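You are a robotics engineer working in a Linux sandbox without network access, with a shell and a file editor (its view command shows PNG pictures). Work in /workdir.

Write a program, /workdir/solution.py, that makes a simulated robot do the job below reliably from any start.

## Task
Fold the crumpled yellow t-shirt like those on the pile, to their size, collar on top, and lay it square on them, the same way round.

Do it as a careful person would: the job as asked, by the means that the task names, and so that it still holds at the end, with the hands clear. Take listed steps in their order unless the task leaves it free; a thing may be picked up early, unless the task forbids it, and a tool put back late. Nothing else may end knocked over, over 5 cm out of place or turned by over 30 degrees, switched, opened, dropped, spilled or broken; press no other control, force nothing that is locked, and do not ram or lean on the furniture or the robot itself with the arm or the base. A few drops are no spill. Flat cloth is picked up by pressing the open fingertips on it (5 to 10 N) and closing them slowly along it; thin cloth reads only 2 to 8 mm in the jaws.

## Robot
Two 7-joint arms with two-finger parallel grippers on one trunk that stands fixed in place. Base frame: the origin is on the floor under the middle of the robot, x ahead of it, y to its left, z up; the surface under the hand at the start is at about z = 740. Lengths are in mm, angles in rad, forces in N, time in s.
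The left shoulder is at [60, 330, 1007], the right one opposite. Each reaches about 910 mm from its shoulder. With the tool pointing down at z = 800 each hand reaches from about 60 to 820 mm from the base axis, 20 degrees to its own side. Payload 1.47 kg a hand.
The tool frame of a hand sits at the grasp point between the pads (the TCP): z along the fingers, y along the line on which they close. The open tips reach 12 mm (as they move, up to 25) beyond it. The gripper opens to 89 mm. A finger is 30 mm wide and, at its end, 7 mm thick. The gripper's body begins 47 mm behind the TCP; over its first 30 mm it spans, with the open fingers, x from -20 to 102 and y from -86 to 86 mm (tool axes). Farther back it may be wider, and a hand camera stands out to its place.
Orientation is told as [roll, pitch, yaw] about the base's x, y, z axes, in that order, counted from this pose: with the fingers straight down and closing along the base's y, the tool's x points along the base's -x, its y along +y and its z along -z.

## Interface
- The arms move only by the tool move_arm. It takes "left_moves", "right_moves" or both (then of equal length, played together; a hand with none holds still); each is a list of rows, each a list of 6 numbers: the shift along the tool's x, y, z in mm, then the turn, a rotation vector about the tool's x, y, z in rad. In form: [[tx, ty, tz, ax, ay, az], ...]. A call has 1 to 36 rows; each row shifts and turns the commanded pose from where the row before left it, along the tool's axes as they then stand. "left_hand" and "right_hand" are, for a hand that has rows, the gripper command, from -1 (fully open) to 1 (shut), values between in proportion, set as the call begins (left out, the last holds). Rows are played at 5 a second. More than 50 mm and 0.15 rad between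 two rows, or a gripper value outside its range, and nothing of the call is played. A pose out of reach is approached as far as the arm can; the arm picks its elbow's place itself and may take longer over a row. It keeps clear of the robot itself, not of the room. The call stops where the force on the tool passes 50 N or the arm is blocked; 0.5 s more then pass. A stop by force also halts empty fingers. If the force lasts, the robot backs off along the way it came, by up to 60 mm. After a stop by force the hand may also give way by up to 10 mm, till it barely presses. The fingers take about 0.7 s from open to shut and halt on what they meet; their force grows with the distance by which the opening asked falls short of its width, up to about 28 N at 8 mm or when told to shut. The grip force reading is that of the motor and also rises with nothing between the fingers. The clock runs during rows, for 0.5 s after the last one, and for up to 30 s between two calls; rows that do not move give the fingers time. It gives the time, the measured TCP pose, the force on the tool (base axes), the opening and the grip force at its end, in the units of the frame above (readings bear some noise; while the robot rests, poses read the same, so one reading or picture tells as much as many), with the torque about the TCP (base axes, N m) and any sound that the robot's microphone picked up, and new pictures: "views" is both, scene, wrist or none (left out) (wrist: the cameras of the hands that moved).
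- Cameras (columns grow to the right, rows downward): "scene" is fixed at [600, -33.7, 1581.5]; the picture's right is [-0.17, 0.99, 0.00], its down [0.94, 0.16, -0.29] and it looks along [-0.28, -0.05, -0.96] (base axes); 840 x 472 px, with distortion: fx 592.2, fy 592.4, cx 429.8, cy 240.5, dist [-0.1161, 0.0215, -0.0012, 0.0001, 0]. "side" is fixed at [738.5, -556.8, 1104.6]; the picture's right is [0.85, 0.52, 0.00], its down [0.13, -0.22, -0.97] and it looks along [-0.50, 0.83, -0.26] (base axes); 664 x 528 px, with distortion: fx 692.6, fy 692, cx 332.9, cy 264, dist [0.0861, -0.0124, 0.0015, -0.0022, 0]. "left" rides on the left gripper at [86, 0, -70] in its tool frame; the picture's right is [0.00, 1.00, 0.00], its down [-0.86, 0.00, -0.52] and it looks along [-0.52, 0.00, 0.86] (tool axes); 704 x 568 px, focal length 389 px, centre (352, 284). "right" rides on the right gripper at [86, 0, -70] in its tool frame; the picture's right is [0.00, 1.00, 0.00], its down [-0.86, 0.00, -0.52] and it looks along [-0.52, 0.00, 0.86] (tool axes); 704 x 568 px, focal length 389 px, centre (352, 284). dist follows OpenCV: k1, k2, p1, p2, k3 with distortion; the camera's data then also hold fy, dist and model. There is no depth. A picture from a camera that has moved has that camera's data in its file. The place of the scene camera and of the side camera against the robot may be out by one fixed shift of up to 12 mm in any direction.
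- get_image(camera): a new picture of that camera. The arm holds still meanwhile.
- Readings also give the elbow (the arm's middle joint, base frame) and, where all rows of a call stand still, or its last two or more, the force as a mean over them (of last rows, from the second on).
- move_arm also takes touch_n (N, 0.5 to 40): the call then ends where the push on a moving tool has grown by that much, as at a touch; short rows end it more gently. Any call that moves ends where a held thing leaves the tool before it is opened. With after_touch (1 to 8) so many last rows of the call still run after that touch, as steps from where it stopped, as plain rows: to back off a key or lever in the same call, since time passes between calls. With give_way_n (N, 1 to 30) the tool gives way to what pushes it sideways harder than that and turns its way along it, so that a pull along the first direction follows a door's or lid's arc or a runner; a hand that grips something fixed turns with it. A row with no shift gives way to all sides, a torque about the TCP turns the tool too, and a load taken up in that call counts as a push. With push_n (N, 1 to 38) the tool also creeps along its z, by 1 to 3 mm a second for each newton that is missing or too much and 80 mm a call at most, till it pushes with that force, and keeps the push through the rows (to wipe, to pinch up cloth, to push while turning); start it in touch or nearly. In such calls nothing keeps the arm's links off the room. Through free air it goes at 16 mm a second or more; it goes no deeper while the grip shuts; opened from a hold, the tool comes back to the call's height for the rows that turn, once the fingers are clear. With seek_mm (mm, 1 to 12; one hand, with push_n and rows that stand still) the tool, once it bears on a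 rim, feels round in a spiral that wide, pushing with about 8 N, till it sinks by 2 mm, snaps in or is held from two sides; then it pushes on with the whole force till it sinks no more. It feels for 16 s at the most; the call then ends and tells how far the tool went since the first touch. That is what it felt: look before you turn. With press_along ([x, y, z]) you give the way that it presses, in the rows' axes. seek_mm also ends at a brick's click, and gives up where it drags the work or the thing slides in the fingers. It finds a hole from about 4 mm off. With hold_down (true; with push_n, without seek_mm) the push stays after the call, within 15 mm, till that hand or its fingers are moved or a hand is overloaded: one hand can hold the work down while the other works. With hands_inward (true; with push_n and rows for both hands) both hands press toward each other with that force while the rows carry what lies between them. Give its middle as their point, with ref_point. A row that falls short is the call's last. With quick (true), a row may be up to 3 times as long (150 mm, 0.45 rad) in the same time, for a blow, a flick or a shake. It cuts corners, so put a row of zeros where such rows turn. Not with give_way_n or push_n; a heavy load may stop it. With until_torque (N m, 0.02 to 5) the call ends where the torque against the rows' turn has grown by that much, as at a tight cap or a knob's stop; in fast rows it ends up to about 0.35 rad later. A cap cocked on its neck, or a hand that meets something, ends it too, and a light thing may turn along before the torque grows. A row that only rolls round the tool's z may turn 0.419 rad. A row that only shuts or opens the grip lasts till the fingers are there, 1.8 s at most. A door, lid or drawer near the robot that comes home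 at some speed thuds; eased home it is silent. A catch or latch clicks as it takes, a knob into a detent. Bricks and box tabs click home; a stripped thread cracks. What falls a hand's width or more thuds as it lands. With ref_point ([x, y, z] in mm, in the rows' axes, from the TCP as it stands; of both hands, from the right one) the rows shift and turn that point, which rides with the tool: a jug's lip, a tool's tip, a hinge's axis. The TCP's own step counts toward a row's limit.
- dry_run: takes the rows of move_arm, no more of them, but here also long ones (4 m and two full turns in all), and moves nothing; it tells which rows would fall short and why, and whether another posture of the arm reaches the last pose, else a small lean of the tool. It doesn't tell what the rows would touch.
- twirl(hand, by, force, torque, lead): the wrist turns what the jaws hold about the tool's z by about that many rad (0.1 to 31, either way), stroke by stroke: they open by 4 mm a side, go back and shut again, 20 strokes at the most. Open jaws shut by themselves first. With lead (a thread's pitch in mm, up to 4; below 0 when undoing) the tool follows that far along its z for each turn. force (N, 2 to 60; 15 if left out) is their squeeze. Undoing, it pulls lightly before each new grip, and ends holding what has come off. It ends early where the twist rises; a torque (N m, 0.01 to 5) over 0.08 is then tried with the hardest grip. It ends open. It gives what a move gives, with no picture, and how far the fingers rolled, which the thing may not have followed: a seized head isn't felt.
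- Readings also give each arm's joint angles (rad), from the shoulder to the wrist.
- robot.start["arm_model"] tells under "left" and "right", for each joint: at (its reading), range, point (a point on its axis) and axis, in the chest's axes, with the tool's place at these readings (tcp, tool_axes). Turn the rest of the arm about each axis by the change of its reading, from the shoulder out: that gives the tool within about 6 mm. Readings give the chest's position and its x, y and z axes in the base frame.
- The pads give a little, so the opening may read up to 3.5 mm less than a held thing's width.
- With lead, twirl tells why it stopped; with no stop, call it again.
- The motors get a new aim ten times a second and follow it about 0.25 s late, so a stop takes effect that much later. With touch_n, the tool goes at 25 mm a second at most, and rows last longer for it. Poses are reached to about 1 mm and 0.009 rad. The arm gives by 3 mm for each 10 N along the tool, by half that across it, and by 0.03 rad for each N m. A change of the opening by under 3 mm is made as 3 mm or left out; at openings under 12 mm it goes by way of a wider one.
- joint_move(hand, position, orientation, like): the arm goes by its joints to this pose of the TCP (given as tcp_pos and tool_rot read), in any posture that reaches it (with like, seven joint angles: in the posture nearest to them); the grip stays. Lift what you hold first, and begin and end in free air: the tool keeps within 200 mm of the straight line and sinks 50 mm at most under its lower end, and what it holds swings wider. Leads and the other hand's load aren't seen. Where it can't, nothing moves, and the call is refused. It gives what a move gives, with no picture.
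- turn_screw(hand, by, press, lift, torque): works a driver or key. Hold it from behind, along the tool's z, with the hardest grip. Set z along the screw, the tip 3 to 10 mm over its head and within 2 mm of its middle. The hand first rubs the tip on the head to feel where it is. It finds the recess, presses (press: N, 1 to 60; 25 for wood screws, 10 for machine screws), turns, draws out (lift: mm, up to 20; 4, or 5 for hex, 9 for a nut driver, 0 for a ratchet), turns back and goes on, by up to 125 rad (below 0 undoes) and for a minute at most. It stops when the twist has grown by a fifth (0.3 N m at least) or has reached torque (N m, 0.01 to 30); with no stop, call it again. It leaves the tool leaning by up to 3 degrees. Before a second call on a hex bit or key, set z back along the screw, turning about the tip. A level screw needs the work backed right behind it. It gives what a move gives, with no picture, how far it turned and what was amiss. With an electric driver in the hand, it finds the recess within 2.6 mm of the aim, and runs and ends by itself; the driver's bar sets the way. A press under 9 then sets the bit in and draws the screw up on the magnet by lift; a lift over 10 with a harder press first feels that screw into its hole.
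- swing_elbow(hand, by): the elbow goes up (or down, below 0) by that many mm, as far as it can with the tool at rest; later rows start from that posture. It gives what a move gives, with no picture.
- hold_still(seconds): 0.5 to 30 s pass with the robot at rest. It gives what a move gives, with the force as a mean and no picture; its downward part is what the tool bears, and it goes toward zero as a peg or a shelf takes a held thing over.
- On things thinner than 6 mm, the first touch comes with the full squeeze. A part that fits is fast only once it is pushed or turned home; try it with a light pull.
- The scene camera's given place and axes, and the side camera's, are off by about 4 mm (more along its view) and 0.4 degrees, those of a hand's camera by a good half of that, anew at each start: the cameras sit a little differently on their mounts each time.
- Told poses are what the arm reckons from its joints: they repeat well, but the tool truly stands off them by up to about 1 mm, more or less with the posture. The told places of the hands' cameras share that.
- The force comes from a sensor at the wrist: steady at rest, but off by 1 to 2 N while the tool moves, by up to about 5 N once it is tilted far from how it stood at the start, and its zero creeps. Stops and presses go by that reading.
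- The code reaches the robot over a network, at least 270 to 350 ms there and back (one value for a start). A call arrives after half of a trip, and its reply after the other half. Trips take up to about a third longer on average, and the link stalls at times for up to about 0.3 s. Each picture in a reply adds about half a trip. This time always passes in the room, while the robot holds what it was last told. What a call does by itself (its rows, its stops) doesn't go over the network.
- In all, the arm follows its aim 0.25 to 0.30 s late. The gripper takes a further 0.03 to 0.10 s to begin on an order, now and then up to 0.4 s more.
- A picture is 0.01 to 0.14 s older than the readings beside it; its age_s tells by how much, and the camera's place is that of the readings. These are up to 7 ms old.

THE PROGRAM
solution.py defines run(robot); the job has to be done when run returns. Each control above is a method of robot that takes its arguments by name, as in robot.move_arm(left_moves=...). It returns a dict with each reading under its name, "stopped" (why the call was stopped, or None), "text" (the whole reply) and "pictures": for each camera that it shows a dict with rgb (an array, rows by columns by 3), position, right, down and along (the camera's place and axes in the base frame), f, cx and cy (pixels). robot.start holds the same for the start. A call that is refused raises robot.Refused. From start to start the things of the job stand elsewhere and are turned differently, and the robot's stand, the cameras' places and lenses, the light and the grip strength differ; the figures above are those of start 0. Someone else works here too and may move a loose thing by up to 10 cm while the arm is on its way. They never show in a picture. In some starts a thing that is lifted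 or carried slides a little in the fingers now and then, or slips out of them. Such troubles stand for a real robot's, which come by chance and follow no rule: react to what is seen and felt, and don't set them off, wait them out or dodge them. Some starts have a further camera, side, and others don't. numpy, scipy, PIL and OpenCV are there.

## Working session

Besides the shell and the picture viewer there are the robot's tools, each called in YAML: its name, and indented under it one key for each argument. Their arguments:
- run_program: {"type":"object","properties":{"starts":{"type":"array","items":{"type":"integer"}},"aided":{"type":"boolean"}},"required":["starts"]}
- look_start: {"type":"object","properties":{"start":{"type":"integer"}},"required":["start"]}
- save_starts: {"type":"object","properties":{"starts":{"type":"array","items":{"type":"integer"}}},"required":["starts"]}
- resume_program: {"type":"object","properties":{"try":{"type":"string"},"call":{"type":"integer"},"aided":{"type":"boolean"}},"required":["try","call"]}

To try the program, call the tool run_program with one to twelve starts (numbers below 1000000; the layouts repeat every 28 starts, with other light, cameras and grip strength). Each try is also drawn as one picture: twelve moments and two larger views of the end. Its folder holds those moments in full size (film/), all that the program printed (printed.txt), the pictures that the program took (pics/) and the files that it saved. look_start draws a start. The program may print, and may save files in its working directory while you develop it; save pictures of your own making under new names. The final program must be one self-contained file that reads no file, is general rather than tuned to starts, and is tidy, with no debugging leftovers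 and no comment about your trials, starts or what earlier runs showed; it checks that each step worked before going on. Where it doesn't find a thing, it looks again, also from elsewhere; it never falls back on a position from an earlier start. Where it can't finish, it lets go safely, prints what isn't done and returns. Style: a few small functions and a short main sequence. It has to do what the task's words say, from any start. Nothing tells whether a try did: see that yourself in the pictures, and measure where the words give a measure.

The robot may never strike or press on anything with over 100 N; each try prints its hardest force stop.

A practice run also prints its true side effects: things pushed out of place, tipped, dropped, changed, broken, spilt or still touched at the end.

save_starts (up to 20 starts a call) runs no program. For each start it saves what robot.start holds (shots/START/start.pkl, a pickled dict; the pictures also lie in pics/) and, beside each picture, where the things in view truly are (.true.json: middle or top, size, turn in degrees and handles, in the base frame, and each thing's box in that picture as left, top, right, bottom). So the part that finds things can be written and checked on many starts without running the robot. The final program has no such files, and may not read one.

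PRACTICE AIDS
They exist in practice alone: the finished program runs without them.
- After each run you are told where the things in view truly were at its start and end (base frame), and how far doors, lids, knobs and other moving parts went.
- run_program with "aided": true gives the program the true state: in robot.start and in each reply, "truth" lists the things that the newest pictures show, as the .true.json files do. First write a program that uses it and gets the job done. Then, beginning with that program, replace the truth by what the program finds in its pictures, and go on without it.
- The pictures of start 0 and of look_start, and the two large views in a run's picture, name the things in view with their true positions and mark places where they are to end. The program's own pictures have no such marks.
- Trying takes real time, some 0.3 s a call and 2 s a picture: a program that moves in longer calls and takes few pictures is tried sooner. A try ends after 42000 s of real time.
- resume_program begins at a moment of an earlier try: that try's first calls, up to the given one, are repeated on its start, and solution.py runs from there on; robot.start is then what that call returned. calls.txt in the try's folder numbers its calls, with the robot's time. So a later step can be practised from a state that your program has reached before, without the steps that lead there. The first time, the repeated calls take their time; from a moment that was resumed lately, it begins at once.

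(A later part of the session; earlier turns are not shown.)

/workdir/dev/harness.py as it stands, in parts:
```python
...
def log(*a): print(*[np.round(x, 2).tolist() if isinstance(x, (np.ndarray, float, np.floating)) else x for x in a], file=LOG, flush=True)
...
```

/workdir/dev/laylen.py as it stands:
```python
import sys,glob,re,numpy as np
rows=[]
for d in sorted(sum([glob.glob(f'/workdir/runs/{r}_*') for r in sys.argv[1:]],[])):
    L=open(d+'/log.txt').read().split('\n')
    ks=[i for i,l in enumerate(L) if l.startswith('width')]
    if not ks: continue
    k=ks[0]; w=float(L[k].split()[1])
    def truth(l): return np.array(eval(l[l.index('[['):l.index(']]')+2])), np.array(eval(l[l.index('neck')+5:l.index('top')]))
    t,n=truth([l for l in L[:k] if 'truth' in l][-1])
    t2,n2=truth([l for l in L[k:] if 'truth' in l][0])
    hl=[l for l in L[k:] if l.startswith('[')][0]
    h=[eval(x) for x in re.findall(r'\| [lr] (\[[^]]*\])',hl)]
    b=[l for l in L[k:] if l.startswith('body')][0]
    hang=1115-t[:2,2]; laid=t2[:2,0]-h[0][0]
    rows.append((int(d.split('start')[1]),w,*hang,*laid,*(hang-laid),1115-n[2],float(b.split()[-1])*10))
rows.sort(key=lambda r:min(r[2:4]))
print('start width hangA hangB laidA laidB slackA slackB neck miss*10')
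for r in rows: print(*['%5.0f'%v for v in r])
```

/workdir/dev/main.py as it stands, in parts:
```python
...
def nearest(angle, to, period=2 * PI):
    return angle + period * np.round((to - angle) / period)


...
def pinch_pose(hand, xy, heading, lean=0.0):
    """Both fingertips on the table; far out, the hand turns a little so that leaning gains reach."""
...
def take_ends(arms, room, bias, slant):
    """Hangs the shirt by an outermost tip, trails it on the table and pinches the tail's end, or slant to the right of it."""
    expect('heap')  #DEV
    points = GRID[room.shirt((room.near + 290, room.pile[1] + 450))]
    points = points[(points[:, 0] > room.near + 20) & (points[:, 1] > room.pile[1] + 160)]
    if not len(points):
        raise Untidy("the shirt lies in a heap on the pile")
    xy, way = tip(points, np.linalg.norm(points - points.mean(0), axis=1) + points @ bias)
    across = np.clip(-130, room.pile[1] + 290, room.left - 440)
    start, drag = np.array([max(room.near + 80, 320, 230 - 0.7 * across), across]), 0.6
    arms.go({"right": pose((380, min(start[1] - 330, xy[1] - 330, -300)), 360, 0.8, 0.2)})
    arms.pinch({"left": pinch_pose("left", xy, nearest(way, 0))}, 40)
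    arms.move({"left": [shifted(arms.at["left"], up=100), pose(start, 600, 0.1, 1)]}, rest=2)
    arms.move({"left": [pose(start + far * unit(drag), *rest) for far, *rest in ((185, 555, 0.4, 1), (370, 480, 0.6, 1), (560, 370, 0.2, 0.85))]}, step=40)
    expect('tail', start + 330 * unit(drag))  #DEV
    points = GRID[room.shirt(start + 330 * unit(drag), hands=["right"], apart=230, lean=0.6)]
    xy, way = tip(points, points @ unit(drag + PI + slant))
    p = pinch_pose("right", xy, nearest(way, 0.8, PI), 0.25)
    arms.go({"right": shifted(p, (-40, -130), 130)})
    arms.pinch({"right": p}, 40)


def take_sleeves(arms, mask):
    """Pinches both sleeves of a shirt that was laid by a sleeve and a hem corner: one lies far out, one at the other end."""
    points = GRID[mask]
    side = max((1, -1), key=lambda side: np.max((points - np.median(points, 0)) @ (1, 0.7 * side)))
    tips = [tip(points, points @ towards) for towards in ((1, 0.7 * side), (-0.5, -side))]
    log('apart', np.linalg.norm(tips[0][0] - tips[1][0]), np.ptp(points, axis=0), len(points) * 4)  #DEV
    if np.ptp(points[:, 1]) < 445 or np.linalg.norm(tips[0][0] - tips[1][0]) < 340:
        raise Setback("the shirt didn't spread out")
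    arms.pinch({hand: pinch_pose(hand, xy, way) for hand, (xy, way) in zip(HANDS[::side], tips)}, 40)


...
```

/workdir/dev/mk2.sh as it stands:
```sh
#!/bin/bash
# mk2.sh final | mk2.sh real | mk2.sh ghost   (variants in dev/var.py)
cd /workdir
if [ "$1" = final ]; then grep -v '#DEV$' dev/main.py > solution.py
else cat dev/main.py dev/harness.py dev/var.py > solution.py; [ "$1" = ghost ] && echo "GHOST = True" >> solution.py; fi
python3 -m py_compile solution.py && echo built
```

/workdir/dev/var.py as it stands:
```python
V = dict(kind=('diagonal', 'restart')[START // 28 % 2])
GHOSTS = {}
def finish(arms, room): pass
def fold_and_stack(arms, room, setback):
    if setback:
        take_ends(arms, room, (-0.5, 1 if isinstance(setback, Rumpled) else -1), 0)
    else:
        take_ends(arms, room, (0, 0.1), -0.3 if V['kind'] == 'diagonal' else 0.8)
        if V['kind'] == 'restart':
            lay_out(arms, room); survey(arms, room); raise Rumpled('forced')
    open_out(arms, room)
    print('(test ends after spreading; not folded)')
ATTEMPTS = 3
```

```bash
cd /workdir; cp dev/final_038.py solution.py; for s in 587 588; do echo == $s; grep -n -i -B7 -A5 'force\|stopp' runs/042_start$s/log.txt | cut -c1-330; done; grep -h -A3 'take_sleeves.pinch' runs/042_*/log.txt | grep -c .; for r in 028 030 031; do grep -l -i 'force on' runs/${r}_*/log.txt; done
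```

```text
== 587
55-[32] open_out.take_sleeves.pinch t=97.7 | r [767, -20, 756] [-0.65, 0.57, 0.0] F[0.6, -0.5, 0.9] o40.3 J[0.9, 1.4, -0.8, 0.8, 0.3, 1.0, 1.2] | l [465, 388, 748] [2.25, 0.0, 0.0] F[0.5, 0.1, 0.2] o40.3 J[-0.3, 0.2, 0.2, 2.5, -0.1, 0.5, 2.2]
56-      truth [[679, 70, 744], [458, -161, 742], [780, -25, 748], [465, 405, 748]] neck [700, 249, 742] top 766.0 open 0.64
57-[33] open_out.take_sleeves.pinch t=99.4 | r [769, -23, 750] [-0.65, 0.57, -0.0] F[-0.4, -0.2, 5.2] o40.3 J[0.8, 1.4, -0.8, 0.7, 0.3, 1.0, 1.2] | l [467, 389, 740] [2.25, -0.0, -0.01] F[0.4, -0.2, 0.2] o40.3 J[-0.3, 0.2, 0.2, 2.5, -0.1, 0.5, 2.2]
58-      truth [[680, 70, 744], [458, -161, 742], [784, -26, 747], [465, 405, 748]] neck [700, 249, 742] top 766.0 open 0.64
59-[34] open_out.take_sleeves.pinch t=100.9 | r [769, -23, 750] [-0.65, 0.57, -0.0] F[0.2, 0.1, 5.9] o40.3 J[0.8, 1.4, -0.8, 0.7, 0.3, 1.0, 1.2] | l [467, 389, 739] [2.25, 0.0, -0.0] F[-2.1, -0.2, 7.0] o40.7 J[-0.3, 0.2, 0.2, 2.5, -0.1, 0.5, 2.2]
60-      truth [[680, 70, 744], [458, -161, 742], [784, -27, 747], [465, 405, 748]] neck [700, 249, 742] top 766.0 open 0.64
61-[35] open_out.take_sleeves.pinch t=102.2 | r [770, -23, 751] [-0.65, 0.57, 0.0] F[0.2, -0.2, 2.4] o4.7 J[0.8, 1.4, -0.8, 0.7, 0.3, 1.0, 1.2] | l [469, 388, 741] [2.25, -0.0, -0.0] F[0.0, -0.1, 3.2] o4.0 J[-0.3, 0.2, 0.2, 2.5, -0.1, 0.5, 2.2]
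62:      ! stopped in row 1 (left hand): the force on the tool passed its limit at 50 N (the readings are from after the stop); the commanded pose is now the measured one
63-      truth [[681, 71, 745], [458, -161, 743], [781, -28, 753], [461, 399, 750]] neck [699, 240, 742] top 768.0 open 0.6
64-[36] open_out.lay_out t=106.9 | l [764, 327, 1115] [1.57, -0.0, -0.42] F[0.0, -0.4, -0.5] o3.6 J[-0.2, 0.5, 0.3, 1.0, -0.2, 1.2, 1.6] | r [764, -103, 1115] [-1.57, -0.16, 0.51] F[1.0, -0.7, 0.2] o4.0 J[0.8, 0.7, -0.9, 1.0, 0.6, 1.1, 1.6]
65-      truth [[777, 258, 750], [726, -71, 759], [769, -112, 1110], [763, 340, 1121]] neck [821, 112, 983] top 1134.0 open 0.21
66-[37] open_out.lay_out t=110.8 | l [765, 389, 1112] [1.57, -0.0, -0.43] F[0.0, -2.7, -0.6] o3.6 J[-0.3, 0.5, 0.3, 1.0, -0.1, 1.2, 1.5] | r [764, -163, 1114] [-1.57, -0.16, 0.51] F[1.1, 1.7, 0.2] o4.0 J[0.8, 0.6, -0.9, 1.1, 0.6, 1.1, 1.5]
67-      truth [[773, 259, 778], [758, -65, 778], [769, -172, 1110], [762, 401, 1121]] neck [781, 115, 1052] top 1137.0 open 0.13
== 588
49-[28] lay_out.release t=74.5 | l [340, 303, 754] [1.57, 0.0, 0.0] F[0.1, 0.1, -0.5] o30.0 J[0.2, -0.2, -0.2, 2.9, -0.1, 0.4, 1.7] | r [340, -213, 754] [1.57, 0.0, 0.0] F[-0.1, 0.0, 0.3] o30.4 J[0.1, -0.1, 0.4, 2.8, 0.1, 0.4, -1.2]
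50-      truth [[654, 178, 742], [660, -170, 746], [349, -232, 741], [316, 268, 747]] neck [438, 15, 746] top 769.0 open 0.7
51-[29] lay_out.release t=76.0 | l [340, 303, 859] [1.57, 0.0, 0.0] F[-0.2, -0.1, 0.1] o30.0 J[0.2, -0.6, -0.1, 2.8, -0.1, 0.9, 1.7] | r [340, -213, 859] [1.57, 0.0, 0.0] F[-0.2, 0.0, 0.5] o30.4 J[0.1, -0.5, 0.3, 2.7, 0.2, 0.9, -1.3]
52-      truth [[654, 178, 742], [660, -170, 746], [351, -240, 742], [316, 268, 747]] neck [438, 15, 746] top 769.0 open 0.7
53-[30] survey.look.go t=82.2 | l [520, 246, 1212] [-1.57, 0.33, 0.0] F[0.6, -0.7, 0.1] o88.5 J[0.9, 0.2, -1.1, 1.2, 0.5, 1.9, -1.6] | r [520, -156, 1212] [1.57, 0.33, 0.0] F[-0.1, 1.0, -0.5] o88.9 J[0.1, 0.1, 0.1, 1.2, 0.3, 1.8, -1.3]
54-      truth [[654, 178, 742], [660, -170, 746], [351, -240, 742], [316, 268, 747]] neck [438, 15, 746] top 769.0 open 0.7
55-body [187.48, -8.33, 0.02] 3.619999885559082
56:      ! setback forced
57-[33] let_go.release t=85.4 | l [520, 246, 1212] [-1.57, 0.33, 0.0] F[0.6, -0.3, -0.1] o30.4 J[0.9, 0.2, -1.1, 1.2, 0.5, 1.9, -1.6] | r [520, -156, 1212] [1.57, 0.33, 0.0] F[-0.1, 1.0, -0.5] o30.0 J[0.1, 0.1, 0.1, 1.2, 0.3, 1.8, -1.3]
58-      truth [[654, 178, 742], [660, -170, 746], [351, -240, 742], [316, 268, 747]] neck [438, 15, 746] top 769.0 open 0.7
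59-[34] let_go.release t=87.9 | l [520, 260, 1315] [-1.57, 0.42, 0.27] F[0.8, -0.4, 0.3] o30.4 J[0.8, 0.1, -1.1, 1.0, 0.6, 1.9, -1.6] | r [520, -170, 1315] [1.57, 0.46, -0.24] F[-0.5, 1.6, -0.2] o30.0 J[-0.0, 0.0, 0.1, 1.0, 0.4, 1.8, -1.4]
60-      truth [[654, 178, 742], [660, -170, 746], [351, -240, 742], [316, 268, 747]] neck [438, 15, 746] top 769.0 open 0.7
61-[35] take_ends.look.go t=89.9 | l [532, 216, 1212] [-1.57, 0.33, 0.0] F[0.3, -0.3, -0.1] o88.9 J[0.9, 0.2, -1.1, 1.1, 0.6, 1.9, -1.6] | r [532, -185, 1212] [1.57, 0.33, 0.0] F[-0.3, 1.0, -0.4] o88.9 J[0.0, 0.1, 0.1, 1.1, 0.3, 1.8, -1.4]
--
67-[40] take_ends.pinch t=102.9 | l [313, 256, 748] [2.1, 0.0, 0.0] F[0.4, 0.2, -0.5] o40.2 J[0.3, -0.2, -0.1, 3.0, -0.0, 0.4, 2.4]
68-      truth [[654, 178, 742], [660, -170, 746], [351, -240, 742], [316, 268, 747]] neck [438, 15, 746] top 769.0 open 0.7
69-[41] take_ends.pinch t=104.4 | l [316, 256, 739] [2.1, -0.0, -0.0] F[-0.4, 0.6, 2.9] o40.2 J[0.3, -0.2, -0.1, 3.0, -0.0, 0.4, 2.4]
70-      truth [[654, 178, 742], [660, -170, 746], [351, -240, 742], [316, 268, 746]] neck [438, 15, 746] top 769.0 open 0.7
71-[42] take_ends.pinch t=105.8 | l [316, 256, 739] [2.1, -0.0, -0.0] F[-1.5, 1.3, 6.0] o40.2 J[0.3, -0.2, -0.1, 3.0, -0.0, 0.4, 2.4]
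72-      truth [[654, 178, 742], [660, -170, 746], [351, -240, 742], [316, 268, 746]] neck [438, 15, 746] top 769.0 open 0.7
73-[43] take_ends.pinch t=107.2 | l [316, 256, 740] [2.1, -0.0, -0.0] F[0.2, 0.0, 0.4] o3.9 J[0.3, -0.2, -0.1, 3.0, -0.0, 0.4, 2.4]
74:      ! stopped in row 1 (left hand): the force on the tool passed its limit at 50 N (the readings are from after the stop); the commanded pose is now the measured one
75-      truth [[654, 178, 742], [660, -170, 746], [351, -240, 742], [312, 263, 747]] neck [438, 15, 746] top 769.0 open 0.7
76-[44] take_ends t=112.7 | l [322, -130, 1340] [0.1, 1.0, 0.0] F[1.2, 0.4, -0.1] o3.5 J[1.0, 0.3, 0.7, 1.0, -1.3, 1.9, 1.3]
77-      truth [[352, -56, 963], [305, -248, 791], [284, -55, 829], [319, -132, 1350]] neck [262, -183, 1075] top 1361.0 open 0.12
78-[45] take_ends t=116.8 | l [784, 186, 1110] [0.2, 0.85, 0.0] F[0.0, 0.0, 1.0] o3.5 J[0.1, 0.4, 0.3, 1.5, -0.8, 0.7, 0.9]
79-      truth [[749, 196, 742], [592, 21, 742], [524, 73, 750], [782, 182, 1121]] neck [742, 95, 857] top 1132.0 open 0.25
55
runs/028_start308/log.txt
runs/031_start374/log.txt
runs/031_start375/log.txt
```

```bash
cd /workdir; grep -H -B1 'force on the tool passed' runs/0[234]*/log.txt | cut -c1-300 | grep -v '^--' | tail -30; python3 - <<'E'
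import glob,re,numpy as np,collections
C=collections.defaultdict(list)
for d in sorted(glob.glob('/workdir/runs/0[234]*_*/log.txt')):
    if int(d.split('/')[-2][:3]) not in (28,30,31,33,34,36,41,42): continue
    L=open(d).read().split('\n')
    for k,l in enumerate(L):
        if l.startswith('[') and l.split()[1].endswith('pinch'):
            for h,p,a,F,o in re.findall(r'\| ([lr]) (\[[^]]*\]) (\[[^]]*\]) F(\[[^]]*\]) o([-\d.]+)',l):
                if float(o)<25:
                    a=eval(a); C[(l.split()[1].split('.')[-2],h,'lean0' if abs(a[1])<0.08 else 'lean')].append((eval(F)[2],'force on' in L[k+1] and {'l':'left','r':'right'}[h] in L[k+1],eval(p)[2],float(o)))
for k,v in sorted(C.items()):
    v=np.array(v,float); print(k,len(v),'stops',int(v[:,1].sum()),'Fz mean %.1f max %.1f'%(v[:,0].mean(),v[:,0].max()),'zmin',v[:,2].min(),'missed',int((v[:,3]<=1).sum()))
E
```

```text
runs/028_start308/log.txt-[209] open_out.open_out.retake_sleeves.pinch t=539.3 | r [420, -166, 747] [-0.91, -0.0, 0.0] F[1.2, 0.9, 4.5] o6.7 J[-0.3, 0.2, 0.7, 2.5, -0.3, 0.5, 1.5] | l [365, 251, 740] [1.67, -0.0, 0.0] F[-0.6, -0.3, 2.3] o4.4 J[-1.1, -0.2, 1.5, 2.8, 0.6, 0.5, 1.5]
runs/028_start308/log.txt:      ! stopped in row 1 (left hand): the force on the tool passed its limit at 57 N (the readings are from after the stop); the commanded pose is now the measured one
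runs/031_start374/log.txt-[259] open_out.open_out.take_sleeves.pinch t=697.3 | r [508, -329, 742] [-0.6, 0.01, 0.01] F[0.2, -0.8, 1.9] o40.0 J[0.0, 0.3, 0.0, 2.3, 0.0, 0.5, 0.6] | l [335, 159, 739] [1.81, -0.0, 0.01] F[-0.2, -1.0, 1.1] o40.5 J[-0.7, -0.0, 1.3, 2.8, 0.1, 0.4, 2.3]
runs/031_start374/log.txt:      ! stopped in row 3 (left hand): the force on the tool passed its limit at 50 N (the readings are from after the stop); the commanded pose is now the measured one
runs/031_start375/log.txt-[166] open_out.open_out.take_sleeves.pinch t=408.5 | l [604, 156, 742] [0.76, 0.0, -0.01] F[0.0, -0.1, 0.9] o4.1 J[0.6, 0.6, -0.3, 1.8, 0.2, 0.7, 0.9] | r [329, -221, 740] [-2.12, 0.0, 0.0] F[-0.5, 0.0, 0.2] o4.3 J[-0.5, -0.2, 1.0, 2.9, 0.4, 0.4, 2.2]
runs/031_start375/log.txt:      ! stopped in row 1 (right hand): the force on the tool passed its limit at 50 N (the readings are from after the stop); the commanded pose is now the measured one
runs/042_start587/log.txt-[35] open_out.take_sleeves.pinch t=102.2 | r [770, -23, 751] [-0.65, 0.57, 0.0] F[0.2, -0.2, 2.4] o4.7 J[0.8, 1.4, -0.8, 0.7, 0.3, 1.0, 1.2] | l [469, 388, 741] [2.25, -0.0, -0.0] F[0.0, -0.1, 3.2] o4.0 J[-0.3, 0.2, 0.2, 2.5, -0.1, 0.5, 2.2]
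runs/042_start587/log.txt:      ! stopped in row 1 (left hand): the force on the tool passed its limit at 50 N (the readings are from after the stop); the commanded pose is now the measured one
runs/042_start588/log.txt-[43] take_ends.pinch t=107.2 | l [316, 256, 740] [2.1, -0.0, -0.0] F[0.2, 0.0, 0.4] o3.9 J[0.3, -0.2, -0.1, 3.0, -0.0, 0.4, 2.4]
runs/042_start588/log.txt:      ! stopped in row 1 (left hand): the force on the tool passed its limit at 50 N (the readings are from after the stop); the commanded pose is now the measured one
('fold_corner', 'l', 'lean') 11 stops 0 Fz mean 7.2 max 8.6 zmin 743.0 missed 0
('fold_half', 'l', 'lean') 77 stops 0 Fz mean 7.7 max 10.1 zmin 749.0 missed 0
('fold_half', 'r', 'lean') 77 stops 0 Fz mean 7.6 max 10.1 zmin 749.0 missed 0
('fold_side', 'l', 'lean') 157 stops 0 Fz mean 7.8 max 29.9 zmin 743.0 missed 0
('fold_side', 'l', 'lean0') 3 stops 0 Fz mean 7.6 max 8.0 zmin 744.0 missed 0
('fold_side', 'r', 'lean') 145 stops 0 Fz mean 7.7 max 14.7 zmin 743.0 missed 0
('fold_side', 'r', 'lean0') 5 stops 0 Fz mean 7.7 max 8.6 zmin 742.0 missed 0
('lift_hem', 'l', 'lean') 121 stops 0 Fz mean 5.9 max 7.8 zmin 744.0 missed 0
('lift_hem', 'r', 'lean') 121 stops 0 Fz mean 6.0 max 7.4 zmin 743.0 missed 0
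('retake_sleeves', 'l', 'lean0') 22 stops 1 Fz mean 5.6 max 8.0 zmin 740.0 missed 0
('retake_sleeves', 'r', 'lean') 2 stops 0 Fz mean 6.2 max 6.2 zmin 745.0 missed 0
('retake_sleeves', 'r', 'lean0') 20 stops 0 Fz mean 6.3 max 9.2 zmin 741.0 missed 0
('stack', 'l', 'lean') 77 stops 0 Fz mean 7.5 max 9.5 zmin 751.0 missed 0
('stack', 'r', 'lean') 77 stops 0 Fz mean 7.1 max 9.2 zmin 746.0 missed 0
('take_ends', 'l', 'lean') 6 stops 0 Fz mean 2.3 max 7.2 zmin 742.0 missed 4
('take_ends', 'l', 'lean0') 121 stops 1 Fz mean 5.9 max 7.7 zmin 739.0 missed 0
('take_ends', 'r', 'lean') 118 stops 0 Fz mean 6.1 max 8.4 zmin 743.0 missed 0
('take_off', 'r', 'lean0') 16 stops 0 Fz mean 5.6 max 6.7 zmin 777.0 missed 4
('take_sleeves', 'l', 'lean0') 64 stops 1 Fz mean 5.7 max 8.0 zmin 740.0 missed 1
('take_sleeves', 'r', 'lean') 37 stops 0 Fz mean 5.4 max 7.4 zmin 743.0 missed 2
('take_sleeves', 'r', 'lean0') 27 stops 1 Fz mean 5.8 max 7.8 zmin 739.0 missed 0
```

```bash
cd /workdir; cp dev/main.py dev/main_042.py; python3 - <<'E'
s=open('dev/main.py').read()
def rep(a,b):
    global s
    assert s.count(a)==1,(a,s.count(a)); s=s.replace(a,b)
rep('pinch_pose("left", xy, nearest(way, 0))','pinch_pose("left", xy, nearest(way, 0), 0.15)')
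rep('pinch_pose(hand, xy, way) for','pinch_pose(hand, xy, way, 0.15) for')
open('dev/main.py','w').write(s)
E
dev/mk2.sh real
```

```text
built
```

run_program:
  starts: [587,588,561,562,570,581,583,595,597,606,610,614]
  aided: true

```text
start 587: the program ran to its end; ended at 165 s after 56 calls; force stops 0; side effects: none; picture: runs/043_start587/film.png
truly, at the start (base frame, mm): yellow t-shirt middle [645.0, 217.0, 766.0], its own corners (two of the hem, then the upper outer ends) [[591.0, 192.0, 746.0], [616.0, 240.0, 742.0], [656.0, 184.0, 741.0], [638.0, 363.0, 747.0]], the middle of its top edge [684.0, 257.0, 742.0], 21% lying open
truly, at the end (base frame, mm): yellow t-shirt middle [582.0, 114.0, 744.0], its own corners (two of the hem, then the upper outer ends) [[837.0, 262.0, 742.0], [835.0, -63.0, 742.0], [438.0, -47.0, 760.0], [432.0, 289.0, 759.0]], the middle of its top edge [371.0, 121.0, 728.0], 90% lying open
(test ends after spreading; not folded)
The shirt lies folded on the pile.

start 588: the program ran to its end; ended at 191 s after 74 calls; force stops 0; side effects: none; picture: runs/043_start588/film.png
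truly, at the start (base frame, mm): yellow t-shirt middle [562.0, -3.0, 766.0], its own corners (two of the hem, then the upper outer ends) [[510.0, -34.0, 746.0], [530.0, 16.0, 742.0], [576.0, -35.0, 741.0], [540.0, 141.0, 747.0]], the middle of its top edge [596.0, 40.0, 742.0], 20% lying open; folded teal t-shirt middle [491.0, -438.0, 771.0], turned -89.0 degrees; folded grey t-shirt middle [489.0, -446.0, 750.0], turned -91.0 degrees
truly, at the end (base frame, mm): yellow t-shirt middle [496.0, 29.0, 743.0], its own corners (two of the hem, then the upper outer ends) [[743.0, 214.0, 742.0], [756.0, -115.0, 747.0], [396.0, -235.0, 748.0], [338.0, 195.0, 758.0]], the middle of its top edge [278.0, 21.0, 742.0], 95% lying open
(test ends after spreading; not folded)
The shirt lies folded on the pile.

start 561: the program ran to its end; ended at 161 s after 60 calls; force stops 0; side effects: none; picture: runs/043_start561/film.png
truly, at the start (base frame, mm): yellow t-shirt middle [471.0, 67.0, 766.0], its own corners (two of the hem, then the upper outer ends) [[419.0, 37.0, 746.0], [439.0, 87.0, 742.0], [485.0, 35.0, 741.0], [450.0, 211.0, 747.0]], the middle of its top edge [506.0, 110.0, 742.0], 20% lying open; folded teal t-shirt middle [491.0, -338.0, 771.0], turned -89.0 degrees; folded grey t-shirt middle [489.0, -346.0, 750.0], turned -91.0 degrees
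truly, at the end (base frame, mm): yellow t-shirt middle [494.0, 65.0, 744.0], its own corners (two of the hem, then the upper outer ends) [[745.0, 217.0, 753.0], [736.0, -98.0, 744.0], [349.0, -128.0, 757.0], [341.0, 235.0, 741.0]], the middle of its top edge [278.0, 68.0, 742.0], 90% lying open
(test ends after spreading; not folded)
The shirt lies folded on the pile.

start 562: the program ran to its end; ended at 165 s after 60 calls; force stops 0; side effects: none; picture: runs/043_start562/film.png
truly, at the start (base frame, mm): yellow t-shirt middle [632.0, 141.0, 766.0], its own corners (two of the hem, then the upper outer ends) [[574.0, 125.0, 746.0], [606.0, 168.0, 742.0], [638.0, 107.0, 741.0], [648.0, 287.0, 747.0]], the middle of its top edge [676.0, 175.0, 742.0], 21% lying open; folded teal t-shirt middle [541.0, -338.0, 771.0], turned -89.0 degrees
truly, at the end (base frame, mm): yellow t-shirt middle [487.0, 63.0, 744.0], its own corners (two of the hem, then the upper outer ends) [[744.0, 228.0, 742.0], [742.0, -111.0, 742.0], [340.0, -104.0, 756.0], [336.0, 236.0, 755.0]], the middle of its top edge [273.0, 68.0, 732.0], 91% lying open
(test ends after spreading; not folded)
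The shirt lies folded on the pile.

start 570: the program ran to its end; ended at 151 s after 59 calls; force stops 1, the hardest at 50 N; side effects: none; picture: runs/043_start570/film.png
truly, at the start (base frame, mm): yellow t-shirt middle [554.0, -242.0, 766.0], its own corners (two of the hem, then the upper outer ends) [[500.0, -268.0, 746.0], [524.0, -219.0, 742.0], [565.0, -275.0, 741.0], [545.0, -96.0, 747.0]], the middle of its top edge [592.0, -201.0, 742.0], 20% lying open
truly, at the end (base frame, mm): yellow t-shirt middle [489.0, -92.0, 744.0], its own corners (two of the hem, then the upper outer ends) [[744.0, 74.0, 743.0], [740.0, -270.0, 745.0], [341.0, -257.0, 756.0], [335.0, 63.0, 753.0]], the middle of its top edge [272.0, -87.0, 742.0], 92% lying open
(test ends after spreading; not folded)
The shirt lies folded on the pile.

start 581: the program ran to its end; ended at 161 s after 58 calls; force stops 0; side effects: none; picture: runs/043_start581/film.png
truly, at the start (base frame, mm): yellow t-shirt middle [472.0, 316.0, 766.0], its own corners (two of the hem, then the upper outer ends) [[420.0, 286.0, 746.0], [440.0, 336.0, 742.0], [486.0, 284.0, 741.0], [452.0, 460.0, 747.0]], the middle of its top edge [507.0, 359.0, 742.0], 20% lying open; folded teal t-shirt middle [441.0, -188.0, 771.0], turned -89.0 degrees; folded grey t-shirt middle [439.0, -196.0, 750.0], turned -91.0 degrees
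truly, at the end (base frame, mm): yellow t-shirt middle [454.0, 217.0, 743.0], its own corners (two of the hem, then the upper outer ends) [[703.0, 388.0, 750.0], [709.0, 45.0, 742.0], [340.0, -51.0, 748.0], [326.0, 484.0, 748.0]], the middle of its top edge [235.0, 212.0, 742.0], 98% lying open
(test ends after spreading; not folded)
The shirt lies folded on the pile.

start 583: the program ran to its end; ended at 167 s after 62 calls; force stops 0; side effects: none; picture: runs/043_start583/film.png
truly, at the start (base frame, mm): yellow t-shirt middle [598.0, -144.0, 766.0], its own corners (two of the hem, then the upper outer ends) [[540.0, -156.0, 746.0], [574.0, -115.0, 742.0], [602.0, -178.0, 741.0], [624.0, 0.0, 747.0]], the middle of its top edge [645.0, -113.0, 742.0], 20% lying open
truly, at the end (base frame, mm): yellow t-shirt middle [532.0, 15.0, 743.0], its own corners (two of the hem, then the upper outer ends) [[781.0, 193.0, 742.0], [786.0, -130.0, 744.0], [404.0, -169.0, 757.0], [385.0, 180.0, 757.0]], the middle of its top edge [322.0, 12.0, 728.0], 92% lying open
(test ends after spreading; not folded)
The shirt lies folded on the pile.

start 595: the program ran to its end; ended at 222 s after 80 calls; force stops 0; side effects: none; picture: runs/043_start595/film.png
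truly, at the start (base frame, mm): yellow t-shirt middle [487.0, 427.0, 766.0], its own corners (two of the hem, then the upper outer ends) [[428.0, 420.0, 746.0], [467.0, 458.0, 742.0], [487.0, 392.0, 741.0], [527.0, 568.0, 747.0]], the middle of its top edge [537.0, 453.0, 742.0], 20% lying open; folded teal t-shirt middle [441.0, -88.0, 771.0], turned -89.0 degrees; folded grey t-shirt middle [439.0, -96.0, 750.0], turned -91.0 degrees
truly, at the end (base frame, mm): yellow t-shirt middle [426.0, 312.0, 743.0], its own corners (two of the hem, then the upper outer ends) [[682.0, 483.0, 742.0], [677.0, 140.0, 742.0], [299.0, 51.0, 747.0], [304.0, 577.0, 748.0]], the middle of its top edge [209.0, 313.0, 742.0], 97% lying open
(test ends after spreading; not folded)
The shirt lies folded on the pile.

start 597: the program ran to its end; ended at 196 s after 76 calls; force stops 0; side effects: none; picture: runs/043_start597/film.png
truly, at the start (base frame, mm): yellow t-shirt middle [428.0, -56.0, 766.0], its own corners (two of the hem, then the upper outer ends) [[374.0, -81.0, 746.0], [398.0, -33.0, 742.0], [439.0, -89.0, 741.0], [420.0, 90.0, 747.0]], the middle of its top edge [466.0, -16.0, 742.0], 20% lying open
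truly, at the end (base frame, mm): yellow t-shirt middle [488.0, 36.0, 743.0], its own corners (two of the hem, then the upper outer ends) [[741.0, 202.0, 742.0], [738.0, -135.0, 752.0], [369.0, -223.0, 747.0], [370.0, 307.0, 745.0]], the middle of its top edge [270.0, 41.0, 742.0], 96% lying open
(test ends after spreading; not folded)
The shirt lies folded on the pile.

start 606: the program ran to its end; ended at 236 s after 85 calls; force stops 0; side effects: none; picture: runs/043_start606/film.png
truly, at the start (base frame, mm): yellow t-shirt middle [572.0, -162.0, 766.0], its own corners (two of the hem, then the upper outer ends) [[512.0, -165.0, 746.0], [553.0, -130.0, 742.0], [569.0, -197.0, 741.0], [621.0, -24.0, 747.0]], the middle of its top edge [623.0, -140.0, 742.0], 20% lying open; folded teal t-shirt middle [491.0, -638.0, 771.0], turned -89.0 degrees; folded grey t-shirt middle [489.0, -646.0, 750.0], turned -91.0 degrees
truly, at the end (base frame, mm): yellow t-shirt middle [490.0, -88.0, 744.0], its own corners (two of the hem, then the upper outer ends) [[739.0, 81.0, 742.0], [742.0, -248.0, 743.0], [341.0, -279.0, 742.0], [365.0, 173.0, 744.0]], the middle of its top edge [276.0, -90.0, 742.0], 92% lying open
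(test ends after spreading; not folded)
The shirt lies folded on the pile.

start 610: the program ran to its end; ended at 201 s after 76 calls; force stops 0; side effects: none; picture: runs/043_start610/film.png
truly, at the start (base frame, mm): yellow t-shirt middle [410.0, 160.0, 766.0], its own corners (two of the hem, then the upper outer ends) [[350.0, 157.0, 746.0], [391.0, 192.0, 742.0], [408.0, 125.0, 741.0], [458.0, 298.0, 747.0]], the middle of its top edge [461.0, 182.0, 742.0], 20% lying open; folded teal t-shirt middle [441.0, -288.0, 771.0], turned -89.0 degrees; folded grey t-shirt middle [439.0, -296.0, 750.0], turned -91.0 degrees
truly, at the end (base frame, mm): yellow t-shirt middle [488.0, 111.0, 743.0], its own corners (two of the hem, then the upper outer ends) [[743.0, 279.0, 742.0], [733.0, -55.0, 742.0], [365.0, -152.0, 745.0], [370.0, 381.0, 747.0]], the middle of its top edge [270.0, 114.0, 742.0], 96% lying open
(test ends after spreading; not folded)
The shirt lies folded on the pile.

start 614: the program ran to its end; ended at 197 s after 76 calls; force stops 0; side effects: none; picture: runs/043_start614/film.png
truly, at the start (base frame, mm): yellow t-shirt middle [594.0, -13.0, 766.0], its own corners (two of the hem, then the upper outer ends) [[535.0, -14.0, 746.0], [577.0, 19.0, 742.0], [591.0, -48.0, 741.0], [647.0, 123.0, 747.0]], the middle of its top edge [646.0, 8.0, 742.0], 20% lying open
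truly, at the end (base frame, mm): yellow t-shirt middle [533.0, 38.0, 743.0], its own corners (two of the hem, then the upper outer ends) [[789.0, 214.0, 742.0], [786.0, -126.0, 752.0], [409.0, -219.0, 751.0], [392.0, 206.0, 758.0]], the middle of its top edge [322.0, 42.0, 726.0], 95% lying open
(test ends after spreading; not folded)
The shirt lies folded on the pile.
```

```bash
cd /workdir; cp dev/final_038.py solution.py; grep -n -i -B11 -A3 'force on' runs/043_start570/log.txt | grep -v truth | cut -c1-330; grep -H 'missed\|setback\|refused' runs/04[23]_*/log.txt | grep -v forced; grep -H '^tops' runs/04[23]_*/log.txt; python3 dev/laylen.py 042; python3 dev/laylen.py 043
```

```text
56-body [95.6, -70.64, -0.04] 12.300000190734863
57-apart 486.3 [300.0, 568.0] 104188
58-[33] open_out.take_sleeves.pinch.go t=89.5 | r [542, -242, 830] [-0.87, 0.15, 0.0] F[-0.1, -0.2, 0.2] o39.6 J[-0.7, 0.3, 0.9, 2.2, -0.5, 0.8, 1.5] | l [341, 200, 830] [2.08, 0.15, 0.0] F[0.0, 0.2, 0.0] o40.0 J[0.4, -0.3, 0.1, 2.6, -0.1, 0.9, 2.6]
60-[34] open_out.take_sleeves.pinch t=90.9 | r [542, -242, 750] [-0.87, 0.15, 0.0] F[-0.1, -0.3, 0.0] o39.6 J[-0.5, 0.5, 0.8, 2.2, -0.8, 0.7, 1.7] | l [341, 200, 750] [2.08, 0.15, 0.0] F[-0.4, 0.1, 0.3] o40.0 J[0.4, -0.0, 0.1, 2.7, -0.2, 0.6, 2.7]
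62-[35] open_out.take_sleeves.pinch t=92.4 | r [542, -242, 743] [-0.86, 0.15, 0.0] F[-0.7, -0.4, 3.3] o39.6 J[-0.5, 0.5, 0.7, 2.2, -0.8, 0.7, 1.7] | l [341, 201, 742] [2.07, 0.15, -0.0] F[-0.1, 0.1, -0.3] o40.0 J[0.4, 0.0, 0.1, 2.7, -0.2, 0.6, 2.7]
64-[36] open_out.take_sleeves.pinch t=93.8 | r [542, -242, 743] [-0.86, 0.15, 0.0] F[-1.3, -0.4, 6.4] o39.6 J[-0.5, 0.5, 0.7, 2.2, -0.8, 0.7, 1.7] | l [342, 201, 741] [2.07, 0.15, -0.0] F[-1.5, 0.2, 7.4] o40.8 J[0.4, 0.0, 0.1, 2.7, -0.2, 0.6, 2.7]
66-[37] open_out.take_sleeves.pinch t=95.2 | r [543, -242, 744] [-0.86, 0.15, 0.01] F[-0.2, 0.2, 1.3] o4.1 J[-0.5, 0.5, 0.7, 2.2, -0.8, 0.6, 1.7] | l [341, 201, 742] [2.08, 0.15, 0.0] F[-0.5, 0.7, 2.7] o4.1 J[0.4, 0.0, 0.1, 2.7, -0.2, 0.6, 2.7]
67:      ! stopped in row 1 (left hand): the force on the tool passed its limit at 50 N (the readings are from after the stop); the commanded pose is now the measured one
69-[38] open_out.lay_out t=99.5 | l [630, 129, 1115] [1.57, -0.04, -0.12] F[0.2, 0.0, -0.3] o4.1 J[0.3, 0.4, 0.1, 1.0, -0.0, 1.6, 1.9] | r [630, -301, 1115] [-1.57, -0.0, 0.03] F[-0.2, 0.0, -0.3] o4.1 J[-0.4, 0.5, 0.8, 1.0, -0.4, 1.7, 1.8]
runs/042_start560/log.txt:tops [27, 0, -14, 0, -17, 5, 31] -4 266 False
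runs/042_start567/log.txt:tops [28, 4, -15, 3, -22, 13, 33] 3 228 False
runs/042_start570/log.txt:tops [29, 3, -17, 2, -16, 10, 30] 0 214 False
runs/042_start573/log.txt:tops [23, 2, -6, 11, -9, 5, 29] 3 206 False
runs/042_start587/log.txt:tops [25, 5, -8, 3, -10, 7, 31] 1 208 False
runs/042_start588/log.txt:tops [33, 8, -13, 0, -12, 3, 30] -1 209 False
runs/042_start595/log.txt:tops [25, 2, -1, 6, -1, 20, 44] 10 252 False
runs/042_start598/log.txt:tops [27, 2, -15, 0, -18, 5, 30] -4 269 False
runs/042_start601/log.txt:tops [19, 1, -3, 8, -11, 8, 30] 6 203 False
runs/042_start615/log.txt:tops [30, 7, -7, 7, -15, 8, 33] 2 214 False
runs/043_start561/log.txt:tops [34, 7, -3, 4, -10, 12, 35] 6 216 False
runs/043_start562/log.txt:tops [22, -2, -16, 2, -15, 6, 35] 0 205 False
runs/043_start570/log.txt:tops [27, 1, -12, 1, -16, 13, 33] 3 209 False
runs/043_start581/log.txt:tops [32, 5, -13, 1, -11, 7, 32] -1 262 False
runs/043_start583/log.txt:tops [22, 6, -5, 7, -20, 5, 29] 4 214 False
runs/043_start587/log.txt:tops [22, 3, -10, 5, -12, 12, 35] 2 208 False
runs/043_start588/log.txt:tops [37, 9, -12, 4, -12, 5, 31] 1 211 False
runs/043_start595/log.txt:tops [28, 6, -17, 4, -7, 14, 36] 4 264 False
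runs/043_start597/log.txt:tops [36, 8, 1, 2, -7, 15, 37] 11 255 False
runs/043_start606/log.txt:tops [26, 2, -10, 2, -14, 13, 33] 3 208 False
runs/043_start610/log.txt:tops [36, 7, -10, 4, -10, 11, 38] 2 266 False
runs/043_start614/log.txt:tops [28, 7, -4, 12, -10, 2, 29] 5 219 False
start width hangA hangB laidA laidB slackA slackB neck miss*10
  587   554   223     1   206    -2    17     3   226   127
  573   516   235    42   228    45     7    -3   151   130
  570   524   245    59   235    43    10    16   165   130
  560   502   254   102   218    92    36    10   190   132
  598   494   337   307   322   290    15    17   107    40
  601   517   337   310   320   299    17    11   101    40
  588   517   342   321   329   308    13    13   100    36
  615   518   339   325   324   306    15    19    95    29
  567   527   344   330   331   311    13    19    91    35
  595   535   344   336   327   316    17    20    82    35
start width hangA hangB laidA laidB slackA slackB neck miss*10
  561   555   229     0   206    -1    23     1   233   121
  581   555   225     2   211     5    14    -3   217   122
  587   552   225    29   200    24    25     5   195   116
  570   552   218    48   215    43     3     5   176   123
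  583   520   237    54   226    49    11     5   155   140
  562   525   240    69   210    63    30     6   188   124
  606   497   320   282   314   251     6    31   109    49
  588   527   335   319   321   303    14    16    88    40
  614   530   341   320   327   307    14    13    88    44
  595   519   339   322   323   301    16    21   101    25
  597   515   341   323   327   306    14    17    95    43
  610   529   345   328   330   313    15    15    88    41
```

```bash
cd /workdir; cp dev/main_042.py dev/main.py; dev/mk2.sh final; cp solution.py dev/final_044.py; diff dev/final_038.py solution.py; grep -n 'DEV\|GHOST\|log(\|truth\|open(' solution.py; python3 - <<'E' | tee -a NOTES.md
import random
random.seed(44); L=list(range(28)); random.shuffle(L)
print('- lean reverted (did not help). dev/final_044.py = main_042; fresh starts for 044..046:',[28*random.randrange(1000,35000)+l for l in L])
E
```

```text
built
458c458,459
<     end, drop = np.array([max(room.collar[0] + 70, room.near + 80), room.collar[1]]), 355
---
>     end = np.array([max(room.collar[0] + 70, room.near + 80), room.collar[1]])
>     descent = [(end + (ahead, 0), height) for ahead, height in ((400, 362), (310, 290), (210, 210), (108, 115), (37, 36), (0, 14))]
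462c463
<     arms.move({hand: [shifted(arms.at[hand], up=70 * (hand == "right")), hold.station(hand, end + (290, 0), drop + 20)] for hand in HANDS})
---
>     arms.move({hand: [shifted(arms.at[hand], up=70 * (hand == "right")), hold.station(hand, end + (290, 0), 375)] for hand in HANDS})
465c466
<     hold.carry([(end + (left * (drop + 25), 0), high * drop) for left, high in LAY] + [(end, 14)], step=40)
---
>     hold.carry(descent, step=40)
502a504,505
>         if abs(body[2]) > 0.4:
>             raise Rumpled("the hem lies askew")
557c560
<     curled = max(SLEEVE - reach_across(mask, body, side, 0, 280), 0)
---
>     curled = 0 if drag else max(SLEEVE - reach_across(mask, body, side, 0, 280), 0)
291:    r, g, b = np.moveaxis(np.log(np.float32(rgb) + 6), -1, 0)
- lean reverted (did not help). dev/final_044.py = main_042; fresh starts for 044..046: [233534, 965717, 156574, 201638, 523443, 606803, 225679, 559632, 92223, 660246, 736068, 203820, 903833, 901658, 377693, 374070, 266639, 502088, 483000, 118281, 107723, 828728, 97417, 631067, 706070, 892069, 860428, 304317]
```

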